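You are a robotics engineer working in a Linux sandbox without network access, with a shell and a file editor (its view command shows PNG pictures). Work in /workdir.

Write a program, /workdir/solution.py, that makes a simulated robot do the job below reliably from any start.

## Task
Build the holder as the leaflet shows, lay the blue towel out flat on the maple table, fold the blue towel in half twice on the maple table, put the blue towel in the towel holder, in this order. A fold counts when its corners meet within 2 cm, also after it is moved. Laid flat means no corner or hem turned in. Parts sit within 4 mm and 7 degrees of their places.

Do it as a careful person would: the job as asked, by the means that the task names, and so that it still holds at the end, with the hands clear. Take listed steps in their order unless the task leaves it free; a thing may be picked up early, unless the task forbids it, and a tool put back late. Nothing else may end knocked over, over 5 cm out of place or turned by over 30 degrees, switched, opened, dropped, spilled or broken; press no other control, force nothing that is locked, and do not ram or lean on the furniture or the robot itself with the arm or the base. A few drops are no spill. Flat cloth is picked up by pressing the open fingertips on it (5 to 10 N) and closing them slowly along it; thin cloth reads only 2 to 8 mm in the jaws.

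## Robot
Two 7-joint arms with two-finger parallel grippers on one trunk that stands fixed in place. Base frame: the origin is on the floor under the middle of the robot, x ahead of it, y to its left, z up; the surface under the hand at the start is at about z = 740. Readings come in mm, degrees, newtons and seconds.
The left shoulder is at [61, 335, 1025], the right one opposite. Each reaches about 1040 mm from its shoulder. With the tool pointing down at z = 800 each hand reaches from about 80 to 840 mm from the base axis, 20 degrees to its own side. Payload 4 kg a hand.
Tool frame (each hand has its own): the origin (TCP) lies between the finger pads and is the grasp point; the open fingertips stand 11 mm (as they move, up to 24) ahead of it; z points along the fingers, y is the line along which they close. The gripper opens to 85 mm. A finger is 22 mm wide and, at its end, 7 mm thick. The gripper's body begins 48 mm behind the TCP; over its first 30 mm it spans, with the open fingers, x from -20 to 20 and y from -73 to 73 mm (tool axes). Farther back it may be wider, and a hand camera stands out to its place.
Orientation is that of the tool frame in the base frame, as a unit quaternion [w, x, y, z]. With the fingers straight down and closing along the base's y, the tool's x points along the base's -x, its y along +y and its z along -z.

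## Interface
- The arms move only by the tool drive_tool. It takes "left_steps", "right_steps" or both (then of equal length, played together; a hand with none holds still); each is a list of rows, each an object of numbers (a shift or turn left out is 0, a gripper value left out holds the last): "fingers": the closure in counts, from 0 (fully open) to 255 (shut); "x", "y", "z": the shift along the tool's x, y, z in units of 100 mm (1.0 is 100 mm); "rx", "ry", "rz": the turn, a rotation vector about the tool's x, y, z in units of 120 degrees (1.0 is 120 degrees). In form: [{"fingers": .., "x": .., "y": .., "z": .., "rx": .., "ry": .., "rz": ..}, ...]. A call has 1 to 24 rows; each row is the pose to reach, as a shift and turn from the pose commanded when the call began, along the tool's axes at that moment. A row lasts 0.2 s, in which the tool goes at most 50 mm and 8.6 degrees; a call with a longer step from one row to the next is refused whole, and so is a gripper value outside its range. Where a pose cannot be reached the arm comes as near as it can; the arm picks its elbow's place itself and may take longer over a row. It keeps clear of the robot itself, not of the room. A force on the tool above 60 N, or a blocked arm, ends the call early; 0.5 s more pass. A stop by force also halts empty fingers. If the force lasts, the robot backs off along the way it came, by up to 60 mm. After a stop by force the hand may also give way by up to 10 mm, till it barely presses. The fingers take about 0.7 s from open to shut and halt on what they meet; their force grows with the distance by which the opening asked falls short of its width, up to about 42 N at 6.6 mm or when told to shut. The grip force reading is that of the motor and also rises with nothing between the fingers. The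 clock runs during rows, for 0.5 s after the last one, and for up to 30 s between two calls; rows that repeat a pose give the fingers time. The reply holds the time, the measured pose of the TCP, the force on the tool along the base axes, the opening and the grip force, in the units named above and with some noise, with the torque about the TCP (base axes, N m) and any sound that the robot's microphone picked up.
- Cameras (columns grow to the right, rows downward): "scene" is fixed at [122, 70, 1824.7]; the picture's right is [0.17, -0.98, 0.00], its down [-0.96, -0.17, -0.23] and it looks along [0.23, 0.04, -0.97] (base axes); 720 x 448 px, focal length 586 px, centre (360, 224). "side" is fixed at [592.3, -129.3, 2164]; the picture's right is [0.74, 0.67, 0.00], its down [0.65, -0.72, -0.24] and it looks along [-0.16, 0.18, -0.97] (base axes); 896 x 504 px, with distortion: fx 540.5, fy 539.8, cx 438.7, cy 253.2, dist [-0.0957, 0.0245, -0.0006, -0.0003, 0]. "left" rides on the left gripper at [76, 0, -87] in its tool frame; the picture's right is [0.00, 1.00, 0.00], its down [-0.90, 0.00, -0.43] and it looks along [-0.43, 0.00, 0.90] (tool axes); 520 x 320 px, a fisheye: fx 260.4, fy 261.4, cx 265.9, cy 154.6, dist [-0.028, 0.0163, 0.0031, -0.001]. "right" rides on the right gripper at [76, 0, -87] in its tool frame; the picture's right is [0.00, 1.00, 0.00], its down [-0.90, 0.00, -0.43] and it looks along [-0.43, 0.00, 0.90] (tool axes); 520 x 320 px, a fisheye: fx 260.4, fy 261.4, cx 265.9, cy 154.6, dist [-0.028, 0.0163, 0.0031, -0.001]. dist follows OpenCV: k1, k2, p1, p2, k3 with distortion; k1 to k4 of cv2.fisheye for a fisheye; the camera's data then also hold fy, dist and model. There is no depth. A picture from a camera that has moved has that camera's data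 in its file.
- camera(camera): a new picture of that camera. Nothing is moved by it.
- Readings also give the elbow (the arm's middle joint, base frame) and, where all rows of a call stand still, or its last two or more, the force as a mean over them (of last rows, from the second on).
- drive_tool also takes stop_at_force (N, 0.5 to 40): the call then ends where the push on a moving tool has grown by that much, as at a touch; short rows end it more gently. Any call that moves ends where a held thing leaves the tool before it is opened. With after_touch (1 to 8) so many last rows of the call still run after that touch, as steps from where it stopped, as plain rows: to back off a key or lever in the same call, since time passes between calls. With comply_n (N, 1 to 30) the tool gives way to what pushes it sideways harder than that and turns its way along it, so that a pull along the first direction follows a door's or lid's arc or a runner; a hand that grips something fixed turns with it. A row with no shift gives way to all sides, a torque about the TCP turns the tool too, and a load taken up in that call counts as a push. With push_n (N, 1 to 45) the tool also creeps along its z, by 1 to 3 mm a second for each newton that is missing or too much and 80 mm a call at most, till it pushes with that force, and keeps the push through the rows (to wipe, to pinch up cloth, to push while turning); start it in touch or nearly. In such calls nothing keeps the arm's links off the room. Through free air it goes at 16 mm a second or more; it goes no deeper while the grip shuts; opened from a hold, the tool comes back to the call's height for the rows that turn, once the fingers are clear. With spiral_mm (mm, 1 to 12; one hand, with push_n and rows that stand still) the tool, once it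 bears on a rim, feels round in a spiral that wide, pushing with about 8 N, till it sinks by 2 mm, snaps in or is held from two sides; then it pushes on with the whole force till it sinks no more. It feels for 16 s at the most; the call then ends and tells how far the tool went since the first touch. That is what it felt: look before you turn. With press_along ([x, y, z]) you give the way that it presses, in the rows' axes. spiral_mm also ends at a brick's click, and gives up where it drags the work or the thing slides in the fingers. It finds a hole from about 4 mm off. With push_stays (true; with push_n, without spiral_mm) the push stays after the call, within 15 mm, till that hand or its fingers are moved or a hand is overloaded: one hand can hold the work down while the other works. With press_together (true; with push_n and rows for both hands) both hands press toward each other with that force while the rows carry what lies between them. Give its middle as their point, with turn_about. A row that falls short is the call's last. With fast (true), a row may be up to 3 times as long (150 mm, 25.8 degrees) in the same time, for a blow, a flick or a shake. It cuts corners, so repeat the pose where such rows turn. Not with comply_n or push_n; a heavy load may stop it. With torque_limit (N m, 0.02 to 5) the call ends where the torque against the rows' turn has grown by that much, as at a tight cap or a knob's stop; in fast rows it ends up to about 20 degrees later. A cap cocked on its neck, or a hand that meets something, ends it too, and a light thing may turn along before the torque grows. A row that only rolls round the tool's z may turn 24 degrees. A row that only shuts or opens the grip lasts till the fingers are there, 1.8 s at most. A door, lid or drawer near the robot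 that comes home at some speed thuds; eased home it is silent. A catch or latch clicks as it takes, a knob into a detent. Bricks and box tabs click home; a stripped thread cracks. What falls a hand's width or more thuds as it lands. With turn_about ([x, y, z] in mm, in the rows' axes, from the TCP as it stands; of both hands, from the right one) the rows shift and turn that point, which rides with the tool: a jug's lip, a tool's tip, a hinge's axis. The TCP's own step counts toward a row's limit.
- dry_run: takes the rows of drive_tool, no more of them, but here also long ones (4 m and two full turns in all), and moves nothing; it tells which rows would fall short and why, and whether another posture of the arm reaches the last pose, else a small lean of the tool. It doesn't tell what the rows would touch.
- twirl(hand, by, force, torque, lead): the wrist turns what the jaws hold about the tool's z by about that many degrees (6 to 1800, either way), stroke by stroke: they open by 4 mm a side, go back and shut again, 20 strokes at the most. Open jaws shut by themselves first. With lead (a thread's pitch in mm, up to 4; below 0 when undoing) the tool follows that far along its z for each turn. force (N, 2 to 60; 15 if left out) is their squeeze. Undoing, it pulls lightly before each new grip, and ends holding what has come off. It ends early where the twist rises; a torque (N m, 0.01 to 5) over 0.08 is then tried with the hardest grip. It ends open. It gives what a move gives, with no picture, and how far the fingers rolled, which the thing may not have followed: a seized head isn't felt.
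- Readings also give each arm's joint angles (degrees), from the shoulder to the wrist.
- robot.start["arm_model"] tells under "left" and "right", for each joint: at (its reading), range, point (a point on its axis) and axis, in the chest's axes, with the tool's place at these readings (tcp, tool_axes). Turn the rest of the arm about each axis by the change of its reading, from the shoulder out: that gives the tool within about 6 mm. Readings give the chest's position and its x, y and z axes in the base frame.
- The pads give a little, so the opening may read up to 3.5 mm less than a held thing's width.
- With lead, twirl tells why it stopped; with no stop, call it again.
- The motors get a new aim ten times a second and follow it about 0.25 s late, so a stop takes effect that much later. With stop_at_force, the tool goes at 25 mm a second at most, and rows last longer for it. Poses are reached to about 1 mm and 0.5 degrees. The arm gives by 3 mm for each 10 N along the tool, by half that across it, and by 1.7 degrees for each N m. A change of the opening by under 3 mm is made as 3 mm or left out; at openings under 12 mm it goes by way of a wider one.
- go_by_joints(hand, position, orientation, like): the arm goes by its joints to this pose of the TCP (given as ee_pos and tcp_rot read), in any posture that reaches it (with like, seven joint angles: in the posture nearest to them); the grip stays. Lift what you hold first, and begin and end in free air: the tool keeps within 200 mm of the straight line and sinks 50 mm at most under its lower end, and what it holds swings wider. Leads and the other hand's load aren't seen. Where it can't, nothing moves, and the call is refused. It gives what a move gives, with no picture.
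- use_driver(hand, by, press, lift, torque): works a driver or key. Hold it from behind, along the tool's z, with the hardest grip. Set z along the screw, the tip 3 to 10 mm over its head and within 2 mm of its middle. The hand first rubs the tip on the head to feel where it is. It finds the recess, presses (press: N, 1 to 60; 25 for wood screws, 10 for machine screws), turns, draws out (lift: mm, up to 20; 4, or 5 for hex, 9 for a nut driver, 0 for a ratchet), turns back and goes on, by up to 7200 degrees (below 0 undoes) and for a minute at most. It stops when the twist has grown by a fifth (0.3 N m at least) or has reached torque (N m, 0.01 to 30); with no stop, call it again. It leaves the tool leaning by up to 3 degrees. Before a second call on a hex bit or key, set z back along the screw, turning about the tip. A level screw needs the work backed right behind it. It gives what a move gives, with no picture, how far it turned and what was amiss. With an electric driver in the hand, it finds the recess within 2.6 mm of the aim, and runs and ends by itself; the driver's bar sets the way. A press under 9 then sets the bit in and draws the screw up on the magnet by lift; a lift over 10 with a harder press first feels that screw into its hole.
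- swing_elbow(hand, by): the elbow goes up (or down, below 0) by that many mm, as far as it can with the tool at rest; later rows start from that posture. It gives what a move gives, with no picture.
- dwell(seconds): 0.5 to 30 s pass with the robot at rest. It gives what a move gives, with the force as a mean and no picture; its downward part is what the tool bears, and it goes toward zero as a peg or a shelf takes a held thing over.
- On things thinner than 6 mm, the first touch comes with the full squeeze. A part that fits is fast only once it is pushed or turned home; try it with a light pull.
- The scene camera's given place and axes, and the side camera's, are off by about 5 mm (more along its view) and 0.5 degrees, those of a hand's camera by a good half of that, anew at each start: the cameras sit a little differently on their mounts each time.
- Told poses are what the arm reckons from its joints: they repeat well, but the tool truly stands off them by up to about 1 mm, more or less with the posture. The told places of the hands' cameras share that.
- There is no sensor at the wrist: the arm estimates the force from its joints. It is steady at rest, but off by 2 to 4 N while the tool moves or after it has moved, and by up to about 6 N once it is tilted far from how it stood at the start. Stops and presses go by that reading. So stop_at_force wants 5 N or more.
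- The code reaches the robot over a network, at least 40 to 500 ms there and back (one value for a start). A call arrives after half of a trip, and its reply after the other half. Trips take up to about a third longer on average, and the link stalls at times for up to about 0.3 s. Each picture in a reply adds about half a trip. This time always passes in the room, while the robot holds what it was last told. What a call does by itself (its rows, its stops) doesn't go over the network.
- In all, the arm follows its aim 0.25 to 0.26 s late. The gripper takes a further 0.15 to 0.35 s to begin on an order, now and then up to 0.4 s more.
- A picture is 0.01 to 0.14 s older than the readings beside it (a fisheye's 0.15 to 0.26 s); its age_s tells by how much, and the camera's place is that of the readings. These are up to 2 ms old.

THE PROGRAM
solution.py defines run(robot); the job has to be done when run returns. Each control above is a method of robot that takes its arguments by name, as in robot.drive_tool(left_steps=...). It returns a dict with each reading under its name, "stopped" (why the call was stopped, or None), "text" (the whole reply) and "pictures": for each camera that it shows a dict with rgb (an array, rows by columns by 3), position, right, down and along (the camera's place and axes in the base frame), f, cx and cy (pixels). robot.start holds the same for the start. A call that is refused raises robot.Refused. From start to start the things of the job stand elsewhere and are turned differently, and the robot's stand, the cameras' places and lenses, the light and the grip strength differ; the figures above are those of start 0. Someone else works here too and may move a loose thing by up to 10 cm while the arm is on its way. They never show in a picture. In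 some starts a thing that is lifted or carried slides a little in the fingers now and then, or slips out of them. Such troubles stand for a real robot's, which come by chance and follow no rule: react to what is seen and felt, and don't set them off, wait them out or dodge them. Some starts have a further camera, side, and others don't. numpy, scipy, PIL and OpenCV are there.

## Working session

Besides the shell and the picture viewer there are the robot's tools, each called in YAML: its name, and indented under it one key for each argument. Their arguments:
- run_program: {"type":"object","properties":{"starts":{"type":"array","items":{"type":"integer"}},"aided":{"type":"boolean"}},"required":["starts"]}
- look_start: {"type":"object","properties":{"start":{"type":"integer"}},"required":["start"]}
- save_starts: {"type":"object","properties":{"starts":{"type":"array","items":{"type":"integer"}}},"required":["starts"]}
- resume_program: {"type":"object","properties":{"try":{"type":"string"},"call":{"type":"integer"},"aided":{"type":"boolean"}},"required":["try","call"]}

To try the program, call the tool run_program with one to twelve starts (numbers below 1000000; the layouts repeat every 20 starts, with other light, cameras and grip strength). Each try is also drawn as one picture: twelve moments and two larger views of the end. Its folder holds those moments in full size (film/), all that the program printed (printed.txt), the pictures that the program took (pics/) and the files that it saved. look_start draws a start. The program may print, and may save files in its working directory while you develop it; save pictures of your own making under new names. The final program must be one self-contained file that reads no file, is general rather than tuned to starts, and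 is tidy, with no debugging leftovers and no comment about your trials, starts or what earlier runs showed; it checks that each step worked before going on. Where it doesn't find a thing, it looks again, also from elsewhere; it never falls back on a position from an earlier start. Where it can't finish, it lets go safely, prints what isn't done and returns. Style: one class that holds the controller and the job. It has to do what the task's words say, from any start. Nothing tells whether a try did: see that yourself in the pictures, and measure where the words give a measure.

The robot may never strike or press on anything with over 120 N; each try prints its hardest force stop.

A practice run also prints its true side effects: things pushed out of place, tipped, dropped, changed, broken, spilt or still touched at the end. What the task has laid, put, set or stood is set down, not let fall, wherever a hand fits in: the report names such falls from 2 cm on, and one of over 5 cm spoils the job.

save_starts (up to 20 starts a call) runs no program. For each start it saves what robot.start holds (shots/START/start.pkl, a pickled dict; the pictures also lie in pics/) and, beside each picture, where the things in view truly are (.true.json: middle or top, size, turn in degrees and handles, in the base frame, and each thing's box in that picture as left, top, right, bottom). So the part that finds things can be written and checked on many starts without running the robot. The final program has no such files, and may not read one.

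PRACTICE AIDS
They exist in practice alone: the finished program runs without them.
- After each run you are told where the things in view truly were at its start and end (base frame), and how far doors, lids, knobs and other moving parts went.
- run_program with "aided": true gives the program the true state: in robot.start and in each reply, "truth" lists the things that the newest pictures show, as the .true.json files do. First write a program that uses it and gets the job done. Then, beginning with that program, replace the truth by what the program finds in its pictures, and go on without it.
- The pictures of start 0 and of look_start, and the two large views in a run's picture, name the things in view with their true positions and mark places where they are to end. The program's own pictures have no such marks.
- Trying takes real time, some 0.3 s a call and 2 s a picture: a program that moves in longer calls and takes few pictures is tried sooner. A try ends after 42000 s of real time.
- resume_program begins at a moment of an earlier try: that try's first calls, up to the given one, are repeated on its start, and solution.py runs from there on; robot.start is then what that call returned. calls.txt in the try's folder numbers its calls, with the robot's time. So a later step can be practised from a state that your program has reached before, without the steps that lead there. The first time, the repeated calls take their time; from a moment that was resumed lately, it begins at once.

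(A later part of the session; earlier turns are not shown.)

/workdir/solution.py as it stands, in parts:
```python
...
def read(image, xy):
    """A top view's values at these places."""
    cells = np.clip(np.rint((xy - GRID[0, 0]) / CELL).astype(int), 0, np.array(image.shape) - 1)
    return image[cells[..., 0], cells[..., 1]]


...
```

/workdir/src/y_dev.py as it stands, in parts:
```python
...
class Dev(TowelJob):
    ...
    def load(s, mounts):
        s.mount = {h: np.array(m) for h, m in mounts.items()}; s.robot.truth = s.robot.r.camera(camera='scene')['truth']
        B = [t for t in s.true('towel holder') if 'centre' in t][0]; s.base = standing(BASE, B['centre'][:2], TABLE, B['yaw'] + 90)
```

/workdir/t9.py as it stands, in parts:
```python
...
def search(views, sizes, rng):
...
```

```bash
cd /workdir; for s in 144 145 146 148 149 150 151; do echo == $s; cat runs/052_start$s/say.txt | grep -E 'SEE|FLAT|VARIANT|FOLDED|SLIP|FAILED|hung|pinched' | sed -E 's/#[0-9]+ ?//g; s/t([0-9]+)\([0-9]+\)//; s/F\[[^]]*\]//g; s/\[\[.*//; s/ [lr]: \[[^]]*\]//g; s/ mid \[[^]]*\]//; s/ +/ /g' | cut -c1-150 | awk '/^(pinched|FLAT|FOLDED|VARIANT|SLIPPED)/{printf "%s; ", $0; next} {print}'; done; cat runs/052_start147/say.txt; ls runs/052_start147
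```

```text
== 144
SEE p12 stray 43 sides [159. 238. 107. 228.] | open 0.27 top 811 L 96 171 S 103 196 D 272 68 
pinched w85.1 w2.3; pinched w2.3 w2.3; SEE p14 stray 25 sides [225. 393. 239. 370.] | open 0.82 top 779 L 394 331 S 199 206 D 431 396 
pinched w2.3 w2.3; SEE p16 stray 10 sides [270. 384. 277. 391.] | open 0.98 top 751 L 387 387 S 268 262 D 472 467 
FLAT ; pinched w2.3 w2.0; hung open 0.13 top 892 L 390 381 S 47 14 D 393 379 
SEE p18 stray 12 sides [130. 393. 140. 393.] | open 0.5 top 764 L 390 387 S 8 17 D 395 382 
VARIANT 16 ; pinched w2.3 w3.2; hung open 0.07 top 956 L 13 49 S 56 53 D 54 65 
SEE p20 stray 18 sides [161. 194. 137. 210.] | open 0.29 top 776 L 23 6 S 60 74 D 57 78 
FOLDED ; SEE p22 stray 16 sides [161. 194. 138. 209.] | open 0.29 top 776 L 23 6 S 60 74 D 57 78 
pinched w85.1 w10.4; pinched w4.0 w10.4; SEE p24 stray 53 sides [270. 180. 274. 161.] | open 0.39 top 790 L 275 110 S 234 94 D 291 178 
pinched w2.3 w85.1; pinched w2.3 w2.3; SEE p26 stray 17 sides [263. 383. 278. 392.] | open 0.96 top 758 L 349 386 S 262 259 D 454 446 
SEE p28 stray 7 sides [235. 387. 235. 392.] | open 0.84 top 750 L 384 386 S 225 234 D 449 448 
pinched w2.3 w2.3; SEE p30 stray 6 sides [395. 272. 383. 277.] | open 0.99 top 749 L 386 394 S 267 271 D 475 473 
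FLAT ; pinched w2.3 w7.9; hung open 0.12 top 892 L 386 393 S 18 11 D 397 382 
SEE p32 stray 10 sides [138. 398. 138. 395.] | open 0.51 top 763 L 392 396 S 15 9 D 401 387 
VARIANT 24 ; pinched w2.3 w2.0; hung open 0.11 top 964 L 26 84 S 91 120 D 112 113 
SEE p34 stray 47 sides [186. 182. 239. 193.] | open 0.32 top 781 L 21 64 S 109 137 D 125 127 
FOLDED ; == 145
SEE p12 stray 40 sides [159. 223. 116. 234.] | open 0.27 top 811 L 96 171 S 103 196 D 272 68 
pinched w85.1 w2.2; pinched w2.2 w2.2; SEE p14 stray 28 sides [219. 394. 231. 361.] | open 0.78 top 785 L 391 356 S 169 211 D 432 404 
pinched w3.0 w2.2; SEE p16 stray 5 sides [270. 393. 277. 393.] | open 1.0 top 751 L 394 392 S 270 269 D 480 473 
FLAT ; pinched w2.2 w2.2; hung open 0.12 top 892 L 392 391 S 13 16 D 400 382 
SEE p18 stray 13 sides [135. 399. 137. 394.] | open 0.51 top 758 L 397 391 S 16 9 D 404 383 
VARIANT 24 ; pinched w2.2 w3.3; hung open 0.09 top 960 L 27 56 S 66 68 D 75 79 
SEE p20 stray 28 sides [202. 171. 230. 144.] | open 0.31 top 775 L 31 11 S 85 102 D 75 113 
FOLDED ; SEE p22 stray 30 sides [200. 171. 231. 144.] | open 0.31 top 775 L 31 11 S 85 102 D 75 113 
pinched w2.2 w85.1; pinched w2.2 w1.9; SEE p24 stray 35 sides [209. 185. 204. 162.] | open 0.32 top 783 L 273 68 S 185 22 D 251 90 
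pinched w84.7 w2.2; pinched w0.0 w2.2; SLIPPED w46.6 w2.2; SEE p26 stray 41 sides [204. 180. 207. 177.] | open 0.31 top 782 L 269 69 S 182 22 D 248 91 
pinched w85.1 w3.0; FAILED RuntimeError('a hand could not get to its place') w48.5 w3.0
== 146
SEE p12 stray 33 sides [159. 234. 110. 220.] | open 0.27 top 811 L 96 171 S 103 196 D 272 68 
pinched w85.2 w2.4; pinched w2.4 w2.4; SEE p14 stray 10 sides [228. 387. 245. 382.] | open 0.84 top 771 L 389 341 S 202 252 D 449 406 
pinched w2.4 w3.3; SEE p16 stray 7 sides [272. 389. 274. 389.] | open 0.99 top 750 L 386 390 S 268 267 D 475 467 
FLAT ; pinched stopped w2.4 w0.0; FAILED InterruptedError(array([404.5, 359. ])) w47.7 w48.9
== 148
SEE p13 stray 33 sides [160. 227. 114. 222.] | open 0.27 top 811 L 96 171 S 103 196 D 272 68 
pinched w85.1 w2.2; pinched w2.2 w2.2; SEE p15 stray 15 sides [201. 397. 220. 342.] | open 0.72 top 786 L 395 302 S 163 231 D 409 382 
pinched w2.2 w2.2; SEE p17 stray 6 sides [269. 391. 276. 389.] | open 0.99 top 749 L 394 389 S 267 270 D 478 472 
FLAT ; pinched w2.2 w2.2; hung open 0.13 top 891 L 391 387 S 38 17 D 403 376 
SEE p19 stray 11 sides [148. 396. 130. 397.] | open 0.52 top 758 L 396 391 S 32 14 D 407 379 
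VARIANT 16 ; pinched w3.0 w3.3; hung open 0.06 top 962 L 18 34 S 23 22 D 24 14 
SEE p21 stray 15 sides [139. 201. 139. 181.] | open 0.26 top 772 L 20 36 S 26 31 D 13 7 
FOLDED ; SEE p23 stray 15 sides [139. 201. 139. 181.] | open 0.26 top 772 L 20 36 S 26 31 D 13 7 
pinched w5.5 w85.1; pinched w5.9 w2.2; SEE p25 stray 26 sides [149. 169. 141. 184.] | open 0.25 top 778 L 123 48 S 41 119 D 17 99 
pinched w85.1 w2.2; pinched w3.0 w2.2; SEE p27 stray 21 sides [133. 227. 145. 149.] | open 0.24 top 793 L 193 139 S 157 42 D 151 161 
pinched w1.9 w85.1; FAILED RuntimeError('a hand could not get to its place') w1.9 w48.5
== 149
SEE p13 stray 43 sides [160. 245. 106. 224.] | open 0.27 top 811 L 96 171 S 103 196 D 272 68 
pinched w85.1 w2.6; pinched w2.6 w2.6; SEE p15 stray 19 sides [224. 385. 255. 374.] | open 0.84 top 765 L 388 354 S 172 236 D 449 391 
pinched w2.6 w2.6; SEE p17 stray 6 sides [271. 391. 274. 392.] | open 1.0 top 748 L 391 387 S 271 269 D 476 471 
FLAT ; pinched w2.6 w1.9; hung open 0.13 top 892 L 383 389 S 22 24 D 399 372 
SEE p19 stray 14 sides [387. 134. 400. 135.] | open 0.51 top 768 L 393 389 S 16 5 D 398 384 
VARIANT 24 ; pinched w2.9 w2.9; hung open 0.08 top 960 L 38 46 S 10 37 D 36 41 
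SEE p21 stray 13 sides [150. 193. 133. 197.] | open 0.27 top 770 L 35 38 S 16 52 D 24 20 
FOLDED ; SEE p23 stray 12 sides [149. 193. 134. 196.] | open 0.27 top 770 L 35 38 S 16 52 D 24 20 
pinched w7.0 w85.1; pinched w7.0 w2.9; SEE p25 stray 86 sides [241. 186. 209. 231.] | open 0.37 top 770 L 195 141 S 9 63 D 150 186 
pinched w10.9 w85.1; pinched w10.9 w3.2; SEE p27 stray 49 sides [155. 314. 148. 198.] | open 0.31 top 785 L 202 260 S 79 53 D 205 242 
pinched w9.9 w2.9; SEE p29 stray 59 sides [164. 275. 218. 156.] | open 0.32 top 794 L 175 248 S 64 109 D 185 223 
FAILED RuntimeError('a hand could not get to its place') stopped w48.3 w48.3
== 150
SEE p13 stray 43 sides [161. 229. 111. 231.] | open 0.27 top 811 L 96 171 S 103 196 D 272 68 
pinched w85.1 w2.5; pinched w2.5 w2.5; SEE p15 stray 29 sides [255. 391. 235. 380.] | open 0.87 top 768 L 391 332 S 221 235 D 464 385 
pinched w2.5 w2.5; SEE p17 stray 9 sides [264. 386. 281. 393.] | open 0.97 top 753 L 389 389 S 265 265 D 474 468 
FLAT ; pinched w2.0 w2.5; hung open 0.22 top 888 L 394 390 S 69 36 D 405 385 
SEE p19 stray 9 sides [136. 392. 130. 398.] | open 0.5 top 762 L 391 390 S 14 38 D 397 382 
VARIANT 16 ; pinched w2.5 w2.0; hung open 0.11 top 959 L 19 90 S 68 88 D 99 77 
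SEE p21 stray 20 sides [165. 199. 139. 205.] | open 0.28 top 784 L 16 59 S 106 99 D 111 101 
FOLDED ; SEE p23 stray 20 sides [165. 201. 140. 201.] | open 0.28 top 784 L 16 59 S 106 99 D 111 101 
pinched w2.5 w84.8; pinched w2.5 w0.0; SLIPPED w2.5 w48.4; SEE p25 stray 54 sides [176. 219. 130. 201.] | open 0.27 top 784 L 17 59 S 123 103 D 119 107 
pinched w3.1 w85.1; pinched w3.1 w2.5; SEE p27 stray 25 sides [254. 196. 172. 173.] | open 0.35 top 793 L 215 47 S 166 202 D 144 249 
pinched w2.5 w85.1; pinched w2.5 w1.7; SEE p29 stray 30 sides [247. 123. 207. 196.] | open 0.31 top 791 L 270 197 S 63 77 D 200 259 
pinched w2.5 w85.1; pinched w2.5 w0.0; SLIPPED w2.5 w47.3; SEE p31 stray 29 sides [257. 108. 215. 208.] | open 0.31 top 788 L 264 200 S 33 78 D 196 265 
pinched w2.5 w3.1; SEE p33 stray 16 sides [316. 135. 282. 174.] | open 0.4 top 782 L 252 330 S 82 128 D 289 260 
pinched w85.1 w2.5; FAILED RuntimeError('a hand could not get to its place') w48.4 w2.5
== 151
SEE p13 stray 39 sides [223. 162. 241. 106.] | open 0.27 top 811 L 96 171 S 103 196 D 272 68 
pinched w85.1 w2.5; pinched w2.5 w2.5; SEE p15 stray 15 sides [279. 389. 262. 387.] | open 0.94 top 765 L 386 373 S 260 261 D 467 454 
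pinched w2.5 w2.5; SEE p17 stray 10 sides [261. 375. 278. 395.] | open 0.94 top 770 L 372 382 S 243 270 D 452 460 
SEE p19 stray 35 sides [401. 229. 379. 236.] | open 0.8 top 768 L 370 378 S 231 232 D 444 435 
pinched w0.0 w7.6; SLIPPED w47.9 w48.7; SEE p21 stray 22 sides [392. 231. 392. 233.] | open 0.81 top 773 L 389 384 S 227 230 D 451 447 
pinched w0.0 w2.8; SLIPPED w48.4 w50.1; SEE p23 stray 14 sides [389. 235. 396. 236.] | open 0.82 top 764 L 380 383 S 231 230 D 444 447 
pinched w0.0 w0.0; SLIPPED w48.4 w48.7; SEE p25 stray 12 sides [388. 237. 397. 228.] | open 0.82 top 756 L 388 378 S 231 229 D 450 443 
pinched w0.0 w0.0; SLIPPED w48.7 w48.7; SEE p27 stray 12 sides [388. 237. 399. 232.] | open 0.82 top 750 L 393 378 S 228 230 D 455 441 
pinched w2.5 w0.0; SLIPPED w47.9 w47.9; FAILED RuntimeError('the towel did not come to lie flat') w61.6 w61.9
layout 7 #0 t0(0) 
FAILED RuntimeError('the base of the holder was not found') #32 t56(120)  l: [ 337.6 -178.1  927. ] F[0.1, -2.1, 1.4] w85.2 r: [ 340.1 -560.2  959.9] F[-1.5, -1.3, 1.2] w85.2
calls.txt
film
film.png
log.txt
p001_right_findbase.pkl
p002_right_findbase.pkl
p003_right_calibrate.pkl
p004_right_calibrate.pkl
p005_right_calibrate.pkl
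p006_right_calibrate.pkl
p007_left_findbase.pkl
p008_left_findbase.pkl
p009_left_findbase.pkl
p010_left_findbase.pkl
p011_left_findbase.pkl
p012_left_findbase.pkl
p013_left_findbase.pkl
p014_left_findbase.pkl
p015_left_findbase.pkl
pics
printed.txt
say.txt
solution.py
```

```bash
cd /workdir; wc -c e[0-9]*.py | tr '\n' ' '; for i in 30 31 32 33 34 35 36 37; do echo "--- e$i"; cut -c1-230 e$i.py | head -32; done | head -c 14000
```

```text
 1102 e1.py   867 e10.py   471 e11.py   451 e12.py   926 e13.py   782 e14.py   635 e15.py   944 e16.py   415 e17.py   852 e18.py  1487 e19.py   964 e2.py   933 e20.py  1833 e21.py   248 e22.py   978 e23.py   913 e24.py   600 e25.py  1132 e26.py   560 e27.py   684 e28.py   740 e29.py  1330 e3.py   339 e30.py   640 e31.py  1090 e32.py  1219 e33.py  1107 e34.py  1038 e35.py  1671 e36.py  1051 e37.py  1315 e38.py  1127 e4.py   643 e5.py   920 e6.py   672 e7.py   313 e8.py   713 e9.py 33705 total --- e30
def run(robot):
    J = Dev(Spy(robot)); J.cn('start')
    ends = {h: J.at[h] * [0, 1, 0, 1, 1, 1] + pose([535, 0, 740], 0) for h in HANDS}
    J.lay(ends, np.array([1, 0]), 258, 50, 0.47); J.cn('laid'); J.say('at')
    J.unpinch(ends, {'left': np.array([0, 1]), 'right': np.array([0, -1])}); J.cn('end')
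    print(open('say.txt').read())
--- e31
def run(robot):
    J = Dev(Spy(robot)); J.load({'left': [0.4099646043625497, -2.3010515543556895, -1.374778936275143, -0.06264686184847376, -0.08486740359675209, -0.08947959262747954], 'right': [1.8969531947955618, 0.41605481676622597, 2.0742081
    open('mount.txt', 'w').write(repr({h: m.tolist() for h, m in J.mount.items()}))
    t = J.see_towel()
    J.fold(t, np.array([0, 1.]), np.array([t.middle[0], J.lane[0] + 290])); t = J.see_towel()
    J.fold(t, np.array([1., 0]), np.array([460, t.middle[1]])); t = J.see_towel()
    print(open('say.txt').read())
--- e32
def run(robot):
    J = Dev(Spy(robot)); rng = np.random.default_rng(0); k = J.layout(); J.say(f'layout {k}', [])
    try:
        try: J.build_holder()
        finally: open('mount.txt', 'w').write(repr({h: m.tolist() for h, m in J.mount.items()}))
        J.say('BUILT', [])
        for i in range(5):
            t = J.see_towel()
            if J.measures(t, *TOWEL): break
            if i == 4: raise RuntimeError('not flat')
            try: J.spread(t, rng)
            except InterruptedError:
                J.say('SLIPPED'); J.grip(HANDS, OPEN)
        J.say('FLAT', [])
        J.fold(t, np.array([0, 1.]), np.array([t.middle[0], J.lane[0] + 290])); t = J.see_towel()
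        J.fold(t, np.array([1., 0]), np.array([460, t.middle[1]])); t = J.see_towel()
        J.say('FOLDED', [])
        J.stow(t, np.array([0, 1. if k % 2 else -1.]))
        J.travel({'right': J.vantage('right', J.base.middle[:2], 1100, -180)}, widths={'right': OPEN}, hold=1); J.towel_in([J.look('right')], 765)
    except (RuntimeError, InterruptedError) as e: J.say(f'FAILED {e!r}'); print('FAILED', e)
--- e33
def run(robot):
    J = Dev(Spy(robot)); k = J.layout(); J.say(f'layout {k}', []); J.moves = 6
    try:
        try: J.build_holder(); J.say('BUILT', [])
        except RuntimeError as e: J.say(f'FAILED {e!r}'); J.set_down()
        finally: open('mount.txt', 'w').write(repr({h: m.tolist() for h, m in J.mount.items()}))
        t = J.flatten(); J.say('FLAT', [])
        J.fold(t, np.array([0, 1.]), np.array([t.middle[0], J.lane[0] + 290]), PINCH, 1.0, -3); t = J.see_towel()
        for _ in range(2):
            try: J.fold(t, np.array([1., 0]), np.array([450, t.middle[1]]), 66, 3.0); break
            except InterruptedError: J.say('SLIPPED'); J.set_down(); t = J.see_towel()
        t = J.see_towel(); J.say('FOLDED', [])
        side, w, inset, roll = [(1, 84, 10, 0), (1, 70, -8, 3.5), (-1, 84, 10, 0), (1, 84, 10, 0), (1, 70, -8, 3.5), (-1, 70, -8, 3.5)][k % 6]
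        J.say(f'VARIANT {side} {w} {inset}', [])
        J.stow(t, np.array([0, side]), w, inset, roll)
        J.travel({'right': J.vantage('right', J.base.middle[:2], 1100, -180)}, widths={'right': OPEN}, hold=1); J.towel_in([J.look('right')], 765)
    except (RuntimeError, InterruptedError) as e: J.say(f'FAILED {e!r}'); print('FAILED', e)
--- e34
def run(robot):
    J = Dev(Spy(robot)); k = J.layout(); J.say(f'layout {k}', []); J.moves = 6
    try:
        J.calibrate('right'); J.calibrate('left'); open('mount.txt', 'w').write(repr({h: m.tolist() for h, m in J.mount.items()}))
        t = J.flatten(); J.say('FLAT', [])
        J.fold(t, np.array([1., 0]), np.array([465, t.middle[1]]), {'left': 13.5, 'right': 13.5}, 1.0); t = J.see_towel()
        spots = {'right': 68} if k % 2 else {'left': 13, 'right': 28}
        if k % 2: J.use('right')
        J.say(f'VARIANT {spots}', [])
        J.fold(t, np.array([0, 1.]), np.array([t.middle[0], np.mean(J.lane) + 95]), spots, 1.0); t = J.see_towel()
        J.say('FOLDED', [])
        V = [(True, 48, 14, 0), (False, 32, 10, 0), (True, 32, 14, 0), (False, 48, 18, 1)]
        for i in range(3):
            v = V[(k // 2 + i) % 4]; J.say(f'VARIANT {v}', [])
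            try: J.relay(t, np.array([0, 1.]), *v)
            except InterruptedError: J.say('SLIPPED'); J.set_down()
            t = J.see_towel()
    except (RuntimeError, InterruptedError) as e: J.say(f'FAILED {e!r}'); print('FAILED', e)
--- e35
def run(robot):
    J = Lab(Spy(robot)); J.load(MOUNT); C = J.cn('start'); hand = 'left'; out = np.array([-1., 0])
    J.use(hand); hem = min(C[:, 0])
    for y, gap, width, moving, force, roll in ((260, -30, 48, 0, 20, 0), (170, 6, 48, 1, 7, 0), (80, 6, 48, 1, 15, 3), (-10, 6, 60, 0, 15, 0)):
        aim = J.aimj(hand, np.array([hem, y]), out, gap, width, roll); tag = f'g{gap} w{width} m{moving} f{force} r{roll}'
        J.touch({hand: aim}, width); J.press([hand], force); J.snap(hand, tag); J.say(tag, [hand])
        J.stroke({hand: out * moving}, width, width / 2, force); J.snap(hand, 'half'); J.say('half', [hand])
        J.stroke({hand: out * moving}, width / 2, 0, force); J.snap(hand, f'shut {J.width(hand)}'); J.say('shut', [hand])
        J.shift([hand], [0, 0, 50], step=10); J.snap(hand, f'up {J.width(hand)}'); J.say('up', [hand]); J.cn()
        J.shift([hand], [0, 0, -48], step=10); J.stroke({hand: out * moving}, 0, width, 4); J.shift([hand], [0, 0, 50], step=20); J.snap(hand, 'after'); J.cn()
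        J.sheet(5)
--- e36
def run(robot):
    J = Lab(Spy(robot)); J.load(MOUNT); t = J.see_towel(); toward = np.array([0, 1.])
    aims, ends, L = J.geom(t, toward, np.array([t.middle[0], np.mean(J.lane) + 95]), {'left': 19, 'right': 20}, 16)
    J.travel({h: a + pose([0, 0, 45], 0) for h, a in aims.items()}, widths={'left': 48, 'right': 60}); J.snap('right', 'hover')
    J.go({'left': aims['left'] + pose(drawn_back(48) * frame(*aims['left'][3:])[:, 2], 0)}, step=8, stop_at_force=9)
    J.stroke({'left': (0, 0)}, 48, 0, 7); J.snap('right', f'shut {J.width("left")}'); J.snap('left', 'left'); J.cn('shut')
    for i in range(3):
        J.shift(['left'], [0, 0, 15], step=10); J.snap('right', f'up {J.width("left")}'); J.cn('up')
    J.shift(['left'], [0, 0, -30], step=10); J.snap('right', f'down {J.width("left")}'); J.cn('down')
    J.go({'right': aims['right'] + pose(drawn_back(60) * frame(*aims['right'][3:])[:, 2], 0)}, step=8, stop_at_force=9); J.snap('right', 'touch')
    J.stroke({'right': (0, 0)}, 60, 30, 5); J.snap('right', 'half')
    J.stroke({'right': (0, 0)}, 30, 0, 5); J.snap('right', f'shut {J.width("right")}'); J.say('shut')
    J.go({h: a + pose([0, 0, 45], 0) for h, a in aims.items()}, step=10); J.snap('right', f'up {J.width("right")}'); J.say('up')
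    drop = (L - 48) / 2
    J.shift(aims, [0, 0, drop - 20], step=20); J.cn('hung'); J.snap('right', 'hung'); J.snap('left', 'hung')
    J.lay(ends, toward, drop, 70, low=8); J.say('low'); J.cn('low'); J.snap('right', 'low')
    J.grip(aims, 30); J.shift(aims, [0, 0, 70], step=20); J.cn('end'); J.snap('right', 'end'); J.sheet(5)
    print(re.sub(r' F\[.*?\]| t\d+\(\d+\)', '', open('say.txt').read()))
import re
--- e37
def run(robot):
    J = Lab(Spy(robot)); J.load(MOUNT); t = J.see_towel(); toward = np.array([0, 1.]); box = (110, 410, 60, 320)
    aims, ends, L = J.geom(t, toward, np.array([t.middle[0], np.mean(J.lane) + 95]), {'left': 20}, 6)
    J.travel({'left': aims['left'] + pose([0, 0, 45], 0), 'right': pose([270, t.middle[1], 860], 0, 30)}, widths={'left': 56, 'right': OPEN})
    J.go({'left': aims['left'] + pose(drawn_back(56) * frame(*aims['left'][3:])[:, 2], 0)}, step=8, stop_at_force=9)
    J.stroke({'left': (0, 0)}, 56, 0, 7); J.snap('right', f'shut {J.width("left")}', box); J.cn('shut')
    for i in range(4):
        J.shift(['left'], [0, 0, 50], step=15); J.snap('right', f'up {J.width("left")}', box); J.cn('up')
    drop = (L - 56) / 2; J.use('left')
    J.lay(ends, toward, drop, 70, low=8); J.say('low'); J.cn('low'); J.snap('left', 'low', box)
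    J.grip(aims, 30); J.shift(aims, [0, 0, 70], step=20); J.cn('end'); J.snap('left', 'end', box); J.sheet(4)
    print(re.sub(r' F\[.*?\]| t\d+\(\d+\)', '', open('say.txt').read()))
import re
```

```bash
cd /workdir; cat t14.py; python - <<'E'
import cv2, numpy as np, pickle, glob
ims=[]
for s,n in ((140,19),(140,21),(143,19),(143,21)):
    f=glob.glob(f'runs/052_start{s}/p{n:03d}_*')[0]; c=pickle.load(open(f,'rb')); ims.append(cv2.resize(c['rgb'][40:280,100:420,::-1],None,fx=2,fy=2,interpolation=cv2.INTER_CUBIC))
cv2.imwrite('v/a.png',np.vstack([np.hstack(ims[:2]),np.hstack(ims[2:])]))
E
```

```text
from tc import *
ims=[]
for run,st,i in eval(sys.argv[1]):
    J=job(run,int(st)); fs=sorted(glob.glob(f'runs/{run:03d}_start{st}/p*.pkl'))
    for h in HANDS:
        f=[f for f in fs if h in f][0]; J.develop(h,pickle.load(open(f,'rb')))
    fs=[f for f in fs if 'seetowel' in f][2*i:2*i+2]
    cs=[pickle.load(open(f,'rb')) for f in fs]; vs=[J.develop(h,c) for h,c in zip(HANDS,cs)]; t=J.towel_in(vs)
    T=[x for x in cs[1].get('truth',[]) if x['name']=='blue towel']; y=t.middle[1]; k=float(sys.argv[2]) if len(sys.argv)>2 else 1.1
    im=show(J,vs,[c['rgb'] for c in cs],t,k=k,yr=(y-240,y+240),xr=(230,640),true=T[0]['own_corners'] if T else None)
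    for p in t.outline: im[np.clip(int((640-p[0])*k),0,im.shape[0]-1),np.clip(int((y+240-p[1])*k),0,im.shape[1]-1)]=(0,0,255)
    ims.append(im[:int(408*k),:int(478*k)])
grid(ims,min(len(ims),3))
```

View /workdir/v/a.png

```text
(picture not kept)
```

```bash
cd /workdir; python - <<'E'
import cv2, numpy as np
ims=[cv2.imread(f'runs/052_start{s}/sheet0.png') for s in (140,141,144,145)]
print([i.shape for i in ims])
im=np.vstack([i[:250] for i in ims]); cv2.imwrite('v/a.png',cv2.resize(im,None,fx=0.85,fy=0.85,interpolation=cv2.INTER_AREA))
E
python -c "import mujoco; print(mujoco.__version__)"; which gcc g++ cc clang; python -c "import numba"; grep -E 'SEE|hung|pinched|VARIANT|FOLDED|FLAT' runs/047_start12[0-7]/say.txt runs/046_start1*/say.txt | awk -F: '{if($1!=p){print ""; printf "%s ", $1; p=$1; on=0}} /FLAT/{on=1} on{s=$2 $3 $4; print s}' | sed -E 's/\[\[.*//; s/#[0-9]+ ?//g; s/t[0-9]+\([0-9]+\)//; s/F\[[^]]*\]//g; s/ [lr] \[[^]]*\]//g; s/stray.*\|//; s/ +/ /g' | awk '/^(pinched|FLAT|FOLDED|VARIANT)/{printf "%s; ", $0; next} /^hung/{next} {print}' | grep -v '^$' | cut -c1-160 | head -70
```

```text
[(250, 1950, 3), (250, 1950, 3), (250, 1950, 3), (250, 1950, 3)]
3.10.0
runs/047_start120/say.txt FLAT 
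pinched w2.3 w2.3; SEE p39 open 0.5 top 756 L 9 12 S 275 278 D 284 269 
pinched w3.6 w3.6; SEE p41 open 0.29 top 768 L 71 60 S 25 67 D 65 47 
FOLDED ; VARIANT 1 84 10 ; pinched w85.3 w5.7; SEE p42 open 0.27 top 801 L 79 46 S 46 41 D 86 35 
runs/047_start121/say.txt FLAT 
pinched w2.6 w2.6; SEE p47 open 0.5 top 758 L 9 14 S 274 276 D 278 272 
pinched w3.2 w2.9; SEE p49 open 0.49 top 763 L 35 30 S 230 273 D 253 253 
pinched w3.5 w2.9; SEE p51 open 0.47 top 769 L 44 26 S 217 264 D 239 244 
SEE p53 open 0.47 top 769 L 44 26 S 217 264 D 239 244 
FOLDED ; VARIANT 1 70 -8 ; pinched w85.1 w3.8; SEE p54 open 0.28 top 811 L 82 23 S 131 147 D 152 128 
runs/047_start122/say.txt FLAT 
pinched w2.4 w2.4; 
runs/047_start123/say.txt FLAT 
pinched w2.4 w2.4; 
runs/047_start124/say.txt FLAT 
pinched w2.5 w2.5; SEE p34 open 0.52 top 758 L 13 14 S 273 273 D 279 267 
pinched w3.9 w3.6; SEE p36 open 0.29 top 769 L 83 91 S 16 100 D 105 73 
FOLDED ; VARIANT 1 70 -8 ; pinched w85.1 w6.7; SEE p37 open 0.3 top 789 L 88 65 S 32 4 D 91 62 
runs/047_start125/say.txt FLAT 
pinched w2.4 w2.4; SEE p34 open 0.5 top 754 L 7 11 S 273 275 D 280 268 
pinched w3.2 w3.2; SEE p36 open 0.33 top 778 L 102 120 S 37 141 D 150 112 
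FOLDED ; VARIANT -1 70 -8 ; pinched w85.2 w3.6; SEE p37 open 0.27 top 826 L 209 192 S 42 60 D 150 251 
runs/047_start126/say.txt FLAT 
pinched w2.3 w2.3; SEE p34 open 0.51 top 755 L 7 20 S 266 275 D 280 261 
pinched w3.4 w3.0; SEE p36 open 0.31 top 774 L 86 97 S 29 86 D 119 71 
FOLDED ; VARIANT 1 84 10 ; pinched w84.7 w5.3; SEE p37 open 0.25 top 803 L 97 57 S 43 53 D 91 62 
runs/047_start127/say.txt FLAT 
pinched w2.5 w2.5; SEE p45 open 0.51 top 758 L 6 37 S 270 275 D 281 264 
pinched w3.9 w3.1; 
runs/046_start108/say.txt FLAT 
pinched w2.3 w2.3; SEE p35 open 0.5 top 754 L 6 9 S 273 275 D 280 268 
pinched w5.3 w4.4; SEE p37 open 0.27 top 759 L 12 3 S 12 3 D 13 3 
FOLDED ; pinched w84.9 w4.8; SEE p38 open 0.24 top 813 L 123 3 S 160 65 D 160 67 
runs/046_start109/say.txt FLAT 
pinched w2.2 w2.2; SEE p35 open 0.51 top 758 L 11 14 S 274 276 D 281 269 
pinched w3.7 w4.1; SEE p37 open 0.27 top 759 L 13 2 S 15 3 D 13 5 
FOLDED ; pinched w85.1 w7.8; SEE p38 open 0.26 top 811 L 85 9 S 90 13 D 97 6 
runs/046_start110/say.txt 
runs/046_start111/say.txt FLAT 
pinched w2.0 w2.3; SEE p35 open 0.53 top 756 L 8 11 S 275 277 D 284 268 
pinched w3.6 w3.6; SEE p37 open 0.27 top 759 L 13 12 S 8 8 D 17 10 
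FOLDED ; pinched w85.1 w4.3; SEE p38 open 0.26 top 820 L 8 25 S 132 101 D 109 124 
runs/046_start113/say.txt 
runs/046_start114/say.txt FLAT 
pinched w2.4 w2.4; SEE p35 open 0.51 top 755 L 5 10 S 272 277 D 280 269 
pinched w3.2 w2.4; SEE p37 open 0.29 top 784 L 73 83 S 27 80 D 110 63 
FOLDED ; pinched w85.2 w2.4; SEE p38 open 0.29 top 824 L 93 290 S 165 153 D 128 211 
runs/046_start115/say.txt FLAT 
pinched w2.3 w2.3; SEE p35 open 0.5 top 757 L 5 15 S 271 276 D 279 268 
pinched w4.9 w4.9; SEE p37 open 0.26 top 759 L 10 9 S 6 5 D 13 8 
FOLDED ; pinched w84.7 w7.2; SEE p38 open 0.27 top 801 L 128 11 S 127 13 D 134 4 which: no gcc in (/usr/local/sbin:/usr/local/bin:/usr/sbin:/usr/bin:/sbin:/bin)
which: no g++ in (/usr/local/sbin:/usr/local/bin:/usr/sbin:/usr/bin:/sbin:/bin)
which: no cc in (/usr/local/sbin:/usr/local/bin:/usr/sbin:/usr/bin:/sbin:/bin)
which: no clang in (/usr/local/sbin:/usr/local/bin:/usr/sbin:/usr/bin:/sbin:/bin)
Traceback (most recent call last):
  File "<string>", line 1, in <module>
    import numba
ModuleNotFoundError: No module named 'numba'
```

View /workdir/v/a.png

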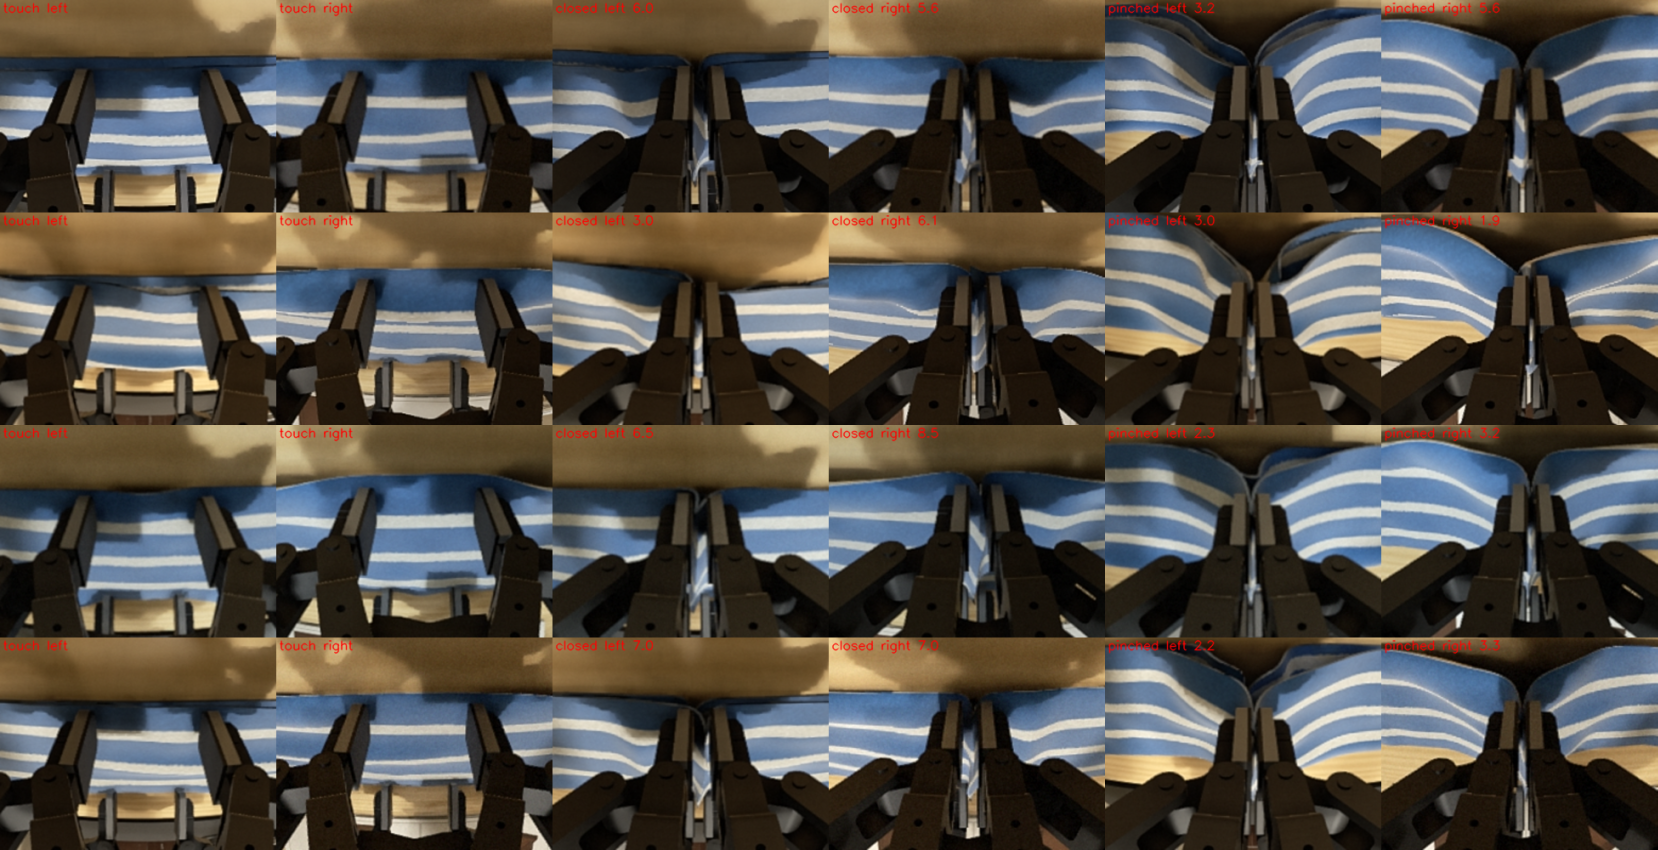

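```bash
cd /workdir; ext(){ python - "$1" "$2" <<'E'
import sys,re
s=open(sys.argv[1]).read()
for n in sys.argv[2].split(','):
    m=re.search(r'    def %s\(.*?(?=\n    def |\n\n\n|\Z)'%n,s,re.S); print(m.group(0) if m else 'none '+n)
E
}; ext runs/046_start108/solution.py pinch,stroke,fold,stow; echo ======; ext runs/047_start120/solution.py pinch,fold; for r in 046_start108 046_start114 047_start120 047_start125; do grep -A9 FLAT runs/$r/say.txt | grep -E '^(closed|pinched|SEE)' | sed -E 's/#[0-9]+ ?//g; s/t[0-9]+\([0-9]+\)//; s/F\[[^]]*\]//g; s/stray.*\|//; s/ +/ /g'| cut -c1-170; done
```

```text
    def pinch(self, aims, outward):
        """Pinch up a ridge of cloth with each of these hands."""
        self.travel({hand: aim + pose([0, 0, 45], 0) for hand, aim in aims.items()}, widths=dict.fromkeys(aims, PINCH))
        self.go(aims, step=8, stop_at_force=9)
        self.stroke({hand: outward[hand] for hand in aims}, PINCH, 0, 7)
        self.held.update(dict.fromkeys(aims, 1.0))
        self.shift(aims, [0, 0, 50], step=12)
        self.say('pinched')

    def stroke(self, outward, start, end, push):
        """Shut or open the fingers along the cloth while they press on it; only the outward one moves, if there is one."""
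        self.press(outward, push)
        widths = np.linspace(start, end, 9)[1:]
        paths = {hand: [self.at[hand] + pose((drawn_back(width) - drawn_back(start)) * self.axes(hand)[:, 2]
                                             + np.append(way, 0) * (width - start) / 2, 0)
                        for width in widths] for hand, way in outward.items()}
        self.play(paths, dict.fromkeys(outward, widths), push_n=push)

    def fold(self, towel, toward, end, offset=0.0, brush=70):
        """Pinch the line that halves the longer sides, lift the towel by it and lay it down doubled."""
        corners = np.roll(towel.corners, -int(towel.sides[1] > towel.sides[0]), 0)
        right, left = sorted(((corners[0] + corners[1]) / 2, (corners[2] + corners[3]) / 2), key=sum)
        line, gap = unit(left - right), np.linalg.norm(left - right) - 2 * INSET - 3
        splay, aims, ends = np.clip((260 - gap) / 6, 0, 22), {}, {}
        for hand, side in zip(HANDS, (1, -1)):
            xy = (left + right) / 2 + side * gap / 2 * line + offset * toward
            yaw = wrap(bearing(-side * line), self.easy_yaw(hand, xy))
            aims[hand] = self.footing(hand, xy, yaw, splay)
            ends[hand] = self.footing(hand, end + side * gap / 2 * toward[::-1], wrap(yaw, yaw, 90) + wrap(-yaw, 0, 90), splay)
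        drop = (max(towel.sides) - PINCH) / 2
        self.pinch(aims, dict.fromkeys(HANDS, (0, 0)))
        self.shift(HANDS, [0, 0, drop - 25], step=20)
        self.cn('hung')
        self.lay(ends, toward, drop, brush, low=8)
        self.cn('laid')
        self.grip(HANDS, 30)
        self.shift(HANDS, [0, 0, 70], step=20)

    def stow(self, towel, outward):
        """Pinch all layers at one end of the folded towel and lay it into the holder from the open end."""
        hand, toward, drop = 'right', heading(self.base.yaw), TOWEL[0] / 2 - PINCH - 10
        edge = max((towel.corners + np.roll(towel.corners, -1, 0)) / 2, key=lambda middle: middle @ outward)
        outward = unit(edge - towel.middle)
        xy, place = edge - (PINCH / 2 + 10) * outward, local(self.base, 20)
        turn = wrap(self.base.yaw - bearing(outward))
        yaw = wrap(self.base.yaw + 90, (self.easy_yaw(hand, place) + self.easy_yaw(hand, xy) + turn) / 2, 180)
        end = self.footing(hand, place, yaw, z=TABLE + BASE[2] + 3)
        self.use(hand)
        self.pinch({hand: self.footing(hand, xy, yaw - turn)}, {hand: (0, 0)})
        self.shift([hand], [0, 0, drop + 55], step=20)
        self.cn('hung')
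        self.go({hand: end + pose([*(-100 * toward), drop + 85], 0)}, step=22, ease=True)
        self.cn('over')
        self.lay({hand: end}, toward, drop, 45)
        self.cn('laid')
        self.unpinch({hand: end}, {hand: toward})

======
    def pinch(self, aims, outward, width=PINCH, least=1.0):
        """Pinch up a ridge of cloth with each of these hands; one that reads too thin is smoothed out again."""
        outward = {hand: outward[hand] for hand in aims}
        self.touch(aims, width)
        self.stroke(outward, width, 0, 7)
        self.say('closed')
        self.shift(aims, [0, 0, 40], step=10)
        self.say('pinched')
        if min(map(self.width, aims)) < least:
            self.shift(aims, [0, 0, -38], step=10)
            self.stroke(outward, 0, width, 5)
            raise InterruptedError(self.tip(next(iter(aims)))[:2])
        self.held.update(dict.fromkeys(aims, 1.0))

    def fold(self, towel, toward, end, width, least, offset=0.0):
        """Pinch the line that halves the longer sides, lift the towel by it and lay it down doubled."""
        corners = np.roll(towel.corners, -int(towel.sides[1] > towel.sides[0]), 0)
        right, left = sorted(((corners[0] + corners[1]) / 2, (corners[2] + corners[3]) / 2), key=sum)
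        square = wrap(bearing(corners[1] - corners[0] + corners[2] - corners[3]) + 90, bearing(left - right), 180)
        line, gap = unit(unit(left - right) + heading(square)), np.linalg.norm(left - right) - 2 * INSET - 3
        splay, aims, ends = np.clip((260 - gap) / 6, 0, 22), {}, {}
        for hand, side in HANDS.items():
            xy = (left + right) / 2 + side * gap / 2 * line + offset * toward
            yaw = wrap(bearing(-side * line), self.easy_yaw(hand, xy))
            aims[hand] = self.footing(hand, xy, yaw, splay)
            ends[hand] = self.footing(hand, end + side * gap / 2 * toward[::-1], wrap(yaw, yaw, 90) + wrap(-yaw, 0, 90), splay)
        drop = (max(towel.sides) - width) / 2
        self.pinch(aims, dict.fromkeys(HANDS, (0, 0)), width, least)
        self.shift(HANDS, [0, 0, drop - 15], step=20)
        self.cn('hung')
        self.lay(ends, toward, drop, 70, low=8)
        self.say('low')
        self.grip(HANDS, 30)
        self.shift(HANDS, [0, 0, 70], step=20)

pinched l: [517. 113.8 788.6] w2.3 r: [271. 120.1 787.4] w2.3
SEE p35 open 0.5 top 754 L 6 9 S 273 275 D 280 268 [[535,-8,2],[262,-6,2],[255,-1,1],[530,-5,1]] 
pinched l: [392.5 172.2 793.6] w5.3 r: [394.7 5.5 790.9] w4.4
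SEE p37 open 0.27 top 759 L 12 3 S 12 3 D 13 3 [[351,-13,2],[341,-6,4],[339,-8,2],[341,-6,1]] 
pinched l: [515.3 154.2 788.2] w2.4 r: [269.6 155.9 786.3] w2.4
SEE p35 open 0.51 top 755 L 5 10 S 272 277 D 280 269 [[534,23,3],[262,21,1],[254,27,1],[531,27,1]] 
pinched l: [389.8 202.1 792.5] w3.2 r: [393.4 37.5 790.6] w2.4
SEE p37 open 0.29 top 784 L 73 83 S 27 80 D 110 63 [[370,13,1],[349,30,1],[298,96,1],[377,86,1]] 
closed l: [517.4 163.6 741.5] w2.3 r: [269.9 168.3 741.5] w2.3
pinched l: [515.2 163.5 777.9] w2.3 r: [269.7 166.5 777. ] w2.3
SEE p39 open 0.5 top 756 L 9 12 S 275 278 D 284 269 [[535,43,3],[260,44,1],[251,52,1],[529,49,1]] 
closed l: [392.7 221.1 744.4] w3.6 r: [392.8 58.2 744.8] w3.6
pinched l: [391.3 221.7 780.8] w3.6 r: [391.6 57.2 780.7] w3.6
closed l: [516.6 152.7 741.6] w2.4 r: [269.6 159.5 741.8] w2.4
pinched l: [515.9 152.7 779.1] w2.4 r: [269.4 157.6 778.4] w2.4
SEE p34 open 0.5 top 754 L 7 11 S 273 275 D 280 268 [[533,32,2],[260,34,1],[253,43,1],[528,37,1]] 
closed l: [392.6 210.4 744.6] w3.2 r: [393.8 47.6 745.5] w4.1
pinched l: [391.6 211.8 782.2] w3.2 r: [391.7 46.9 781.6] w3.2
```

```bash
cd /workdir; ls runs/049_start128 | head -20; sed -E 's/#[0-9]+ ?//g; s/t[0-9]+\([0-9]+\)//; s/ +/ /g' runs/049_start128/say.txt | cut -c1-170; for s in 128 130 131 132 133; do grep -nE 'FLAT|^SEE|VARIANT' runs/048_start$s/say.txt | grep -A2 FLAT | tail -2 | sed -E 's/stray.*\|//' | cut -c1-200; done; grep -E 'FLAT|^SEE' runs/046_start108/say.txt | tail -5| sed -E 's/stray.*\|//' | cut -c1-200
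```

```text
calls.txt
film
film.png
log.txt
pics
printed.txt
say.txt
sheet.png
solution.py
start open 0.51 top 759 L 398 389 S 11 8 D 396 391 [[355,-78,1],[347,-71,1],[346,318,5],[353,320,1]] 
g-30 w48 m0 f20 r0 l: [400.8 259.2 738.9] F[-2.1, 0.4, 21.3] w49.7
half stopped l: [400.8 258.9 741. ] F[0.1, -0.1, 1.1] w40.5
shut l: [400.6 258.2 741.9] F[-4.9, 1.8, 18.8] w2.3
up l: [401.7 259.4 783.7] F[-0.4, 1.2, -2.4] w2.1
 open 0.47 top 801 L 391 381 S 15 40 D 390 380 [[352,-70,1],[342,-59,1],[393,318,12],[355,321,1]] 
 open 0.49 top 759 L 394 379 S 16 10 D 391 382 [[352,-70,1],[342,-58,1],[354,321,6],[346,324,1]] 
g6 w48 m1 f7 r0 l: [365. 169.9 738.3] F[0.3, 0.6, 5.7] w49.2
half l: [376.1 169.9 741.5] F[-1.3, -1.5, 6.6] w23.7
shut l: [387.7 170.1 742.1] F[-2.4, -1.0, 7.8] w2.3
up l: [387.2 170.4 788.5] F[2.4, -1.2, -2.0] w2.1
 open 0.45 top 809 L 366 321 S 41 16 D 357 330 [[346,-62,1],[326,-26,1],[335,295,13],[340,304,1]] 
 open 0.47 top 770 L 371 320 S 41 18 D 356 335 [[346,-62,1],[326,-26,1],[333,294,6],[341,309,1]] 
g6 w48 m1 f15 r3 l: [364. 80.5 738. ] F[-1.5, 2.9, 15.2] w49.9
half l: [378.1 78.4 740.4] F[-0.9, 0.6, 13.9] w24.8
shut l: [388.8 78.4 741.2] F[-5.3, 0.0, 15.0] w14.0
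up l: [388.7 80.2 783.4] F[1.9, 0.0, -2.9] w14.0
 open 0.44 top 809 L 344 278 S 52 17 D 329 293 [[336,-48,1],[327,3,1],[327,281,7],[333,296,1]] 
 open 0.47 top 770 L 350 293 S 43 18 D 335 308 [[303,-49,2],[297,-6,1],[327,285,6],[335,300,1]] 
g6 w60 m0 f15 r0 l: [369.6 -11. 736.3] F[-1.6, 2.2, 15.9] w62.1
half l: [371.1 -12.4 741.3] F[-0.1, -0.2, 13.1] w31.5
shut l: [370.1 -12.4 742.1] F[-1.1, -0.2, 14.7] w3.7
up l: [369.5 -9. 784. ] F[1.6, 0.1, -1.5] w3.7
 open 0.4 top 813 L 354 294 S 50 17 D 340 309 [[350,-49,10],[332,-3,19],[333,291,6],[342,305,1]] 
 open 0.43 top 772 L 355 307 S 83 17 D 344 320 [[391,-47,9],[315,-14,1],[333,292,6],[342,305,1]] 
20:SEE p19  open 0.51 top 759 L 398 389 S 11 8 D 396 391 [[355,-78,1],[347,-71,1],[346,318,5],[353,320,1]] #99 t249(1196) 
21:VARIANT {'left': 13, 'right': 28} #99 t249(1196) 
20:SEE p19  open 0.5 top 758 L 398 389 S 10 10 D 398 389 [[352,-57,1],[347,-48,2],[350,341,11],[350,341,1]] #99 t202(1054) 
21:VARIANT {'left': 13, 'right': 28} #99 t202(1054) 
22:SEE p21  open 0.5 top 757 L 397 392 S 9 9 D 400 389 [[351,-49,1],[347,-41,1],[346,351,9],[350,348,1]] #111 t212(1049) 
23:VARIANT {'right': 68} #112 t216(1053) 
20:SEE p19  open 0.5 top 759 L 395 385 S 13 10 D 394 386 [[354,-44,1],[345,-35,1],[346,350,10],[351,351,1]] #101 t216(1045) 
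21:VARIANT {'left': 13, 'right': 28} #101 t216(1045) 
20:SEE p19  open 0.51 top 759 L 399 392 S 10 11 D 399 392 [[352,59,1],[346,66,4],[350,458,12],[350,458,1]] #99 t243(1204) 
21:VARIANT {'right': 68} #100 t247(1208) 
SEE p33  open 1.0 top 751 L 388 389 S 268 267 D 475 469 [[530,-80,1],[262,-74,1],[267,315,10],[534,308,1]] #171 t369(1231) 
FLAT #171 t369(1231) 
SEE p35  open 0.5 top 754 L 6 9 S 273 275 D 280 268 [[535,-8,2],[262,-6,2],[255,-1,1],[530,-5,1]] #189 t414(1426) 
SEE p37  open 0.27 top 759 L 12 3 S 12 3 D 13 3 [[351,-13,2],[341,-6,4],[339,-8,2],[341,-6,1]] #207 t463(1713) 
SEE p38  open 0.24 top 813 L 123 3 S 160 65 D 160 67 [[338,-206,20],[446,-324,20],[444,-326,20],[379,-322,20]] #226 t508(1983) 
```

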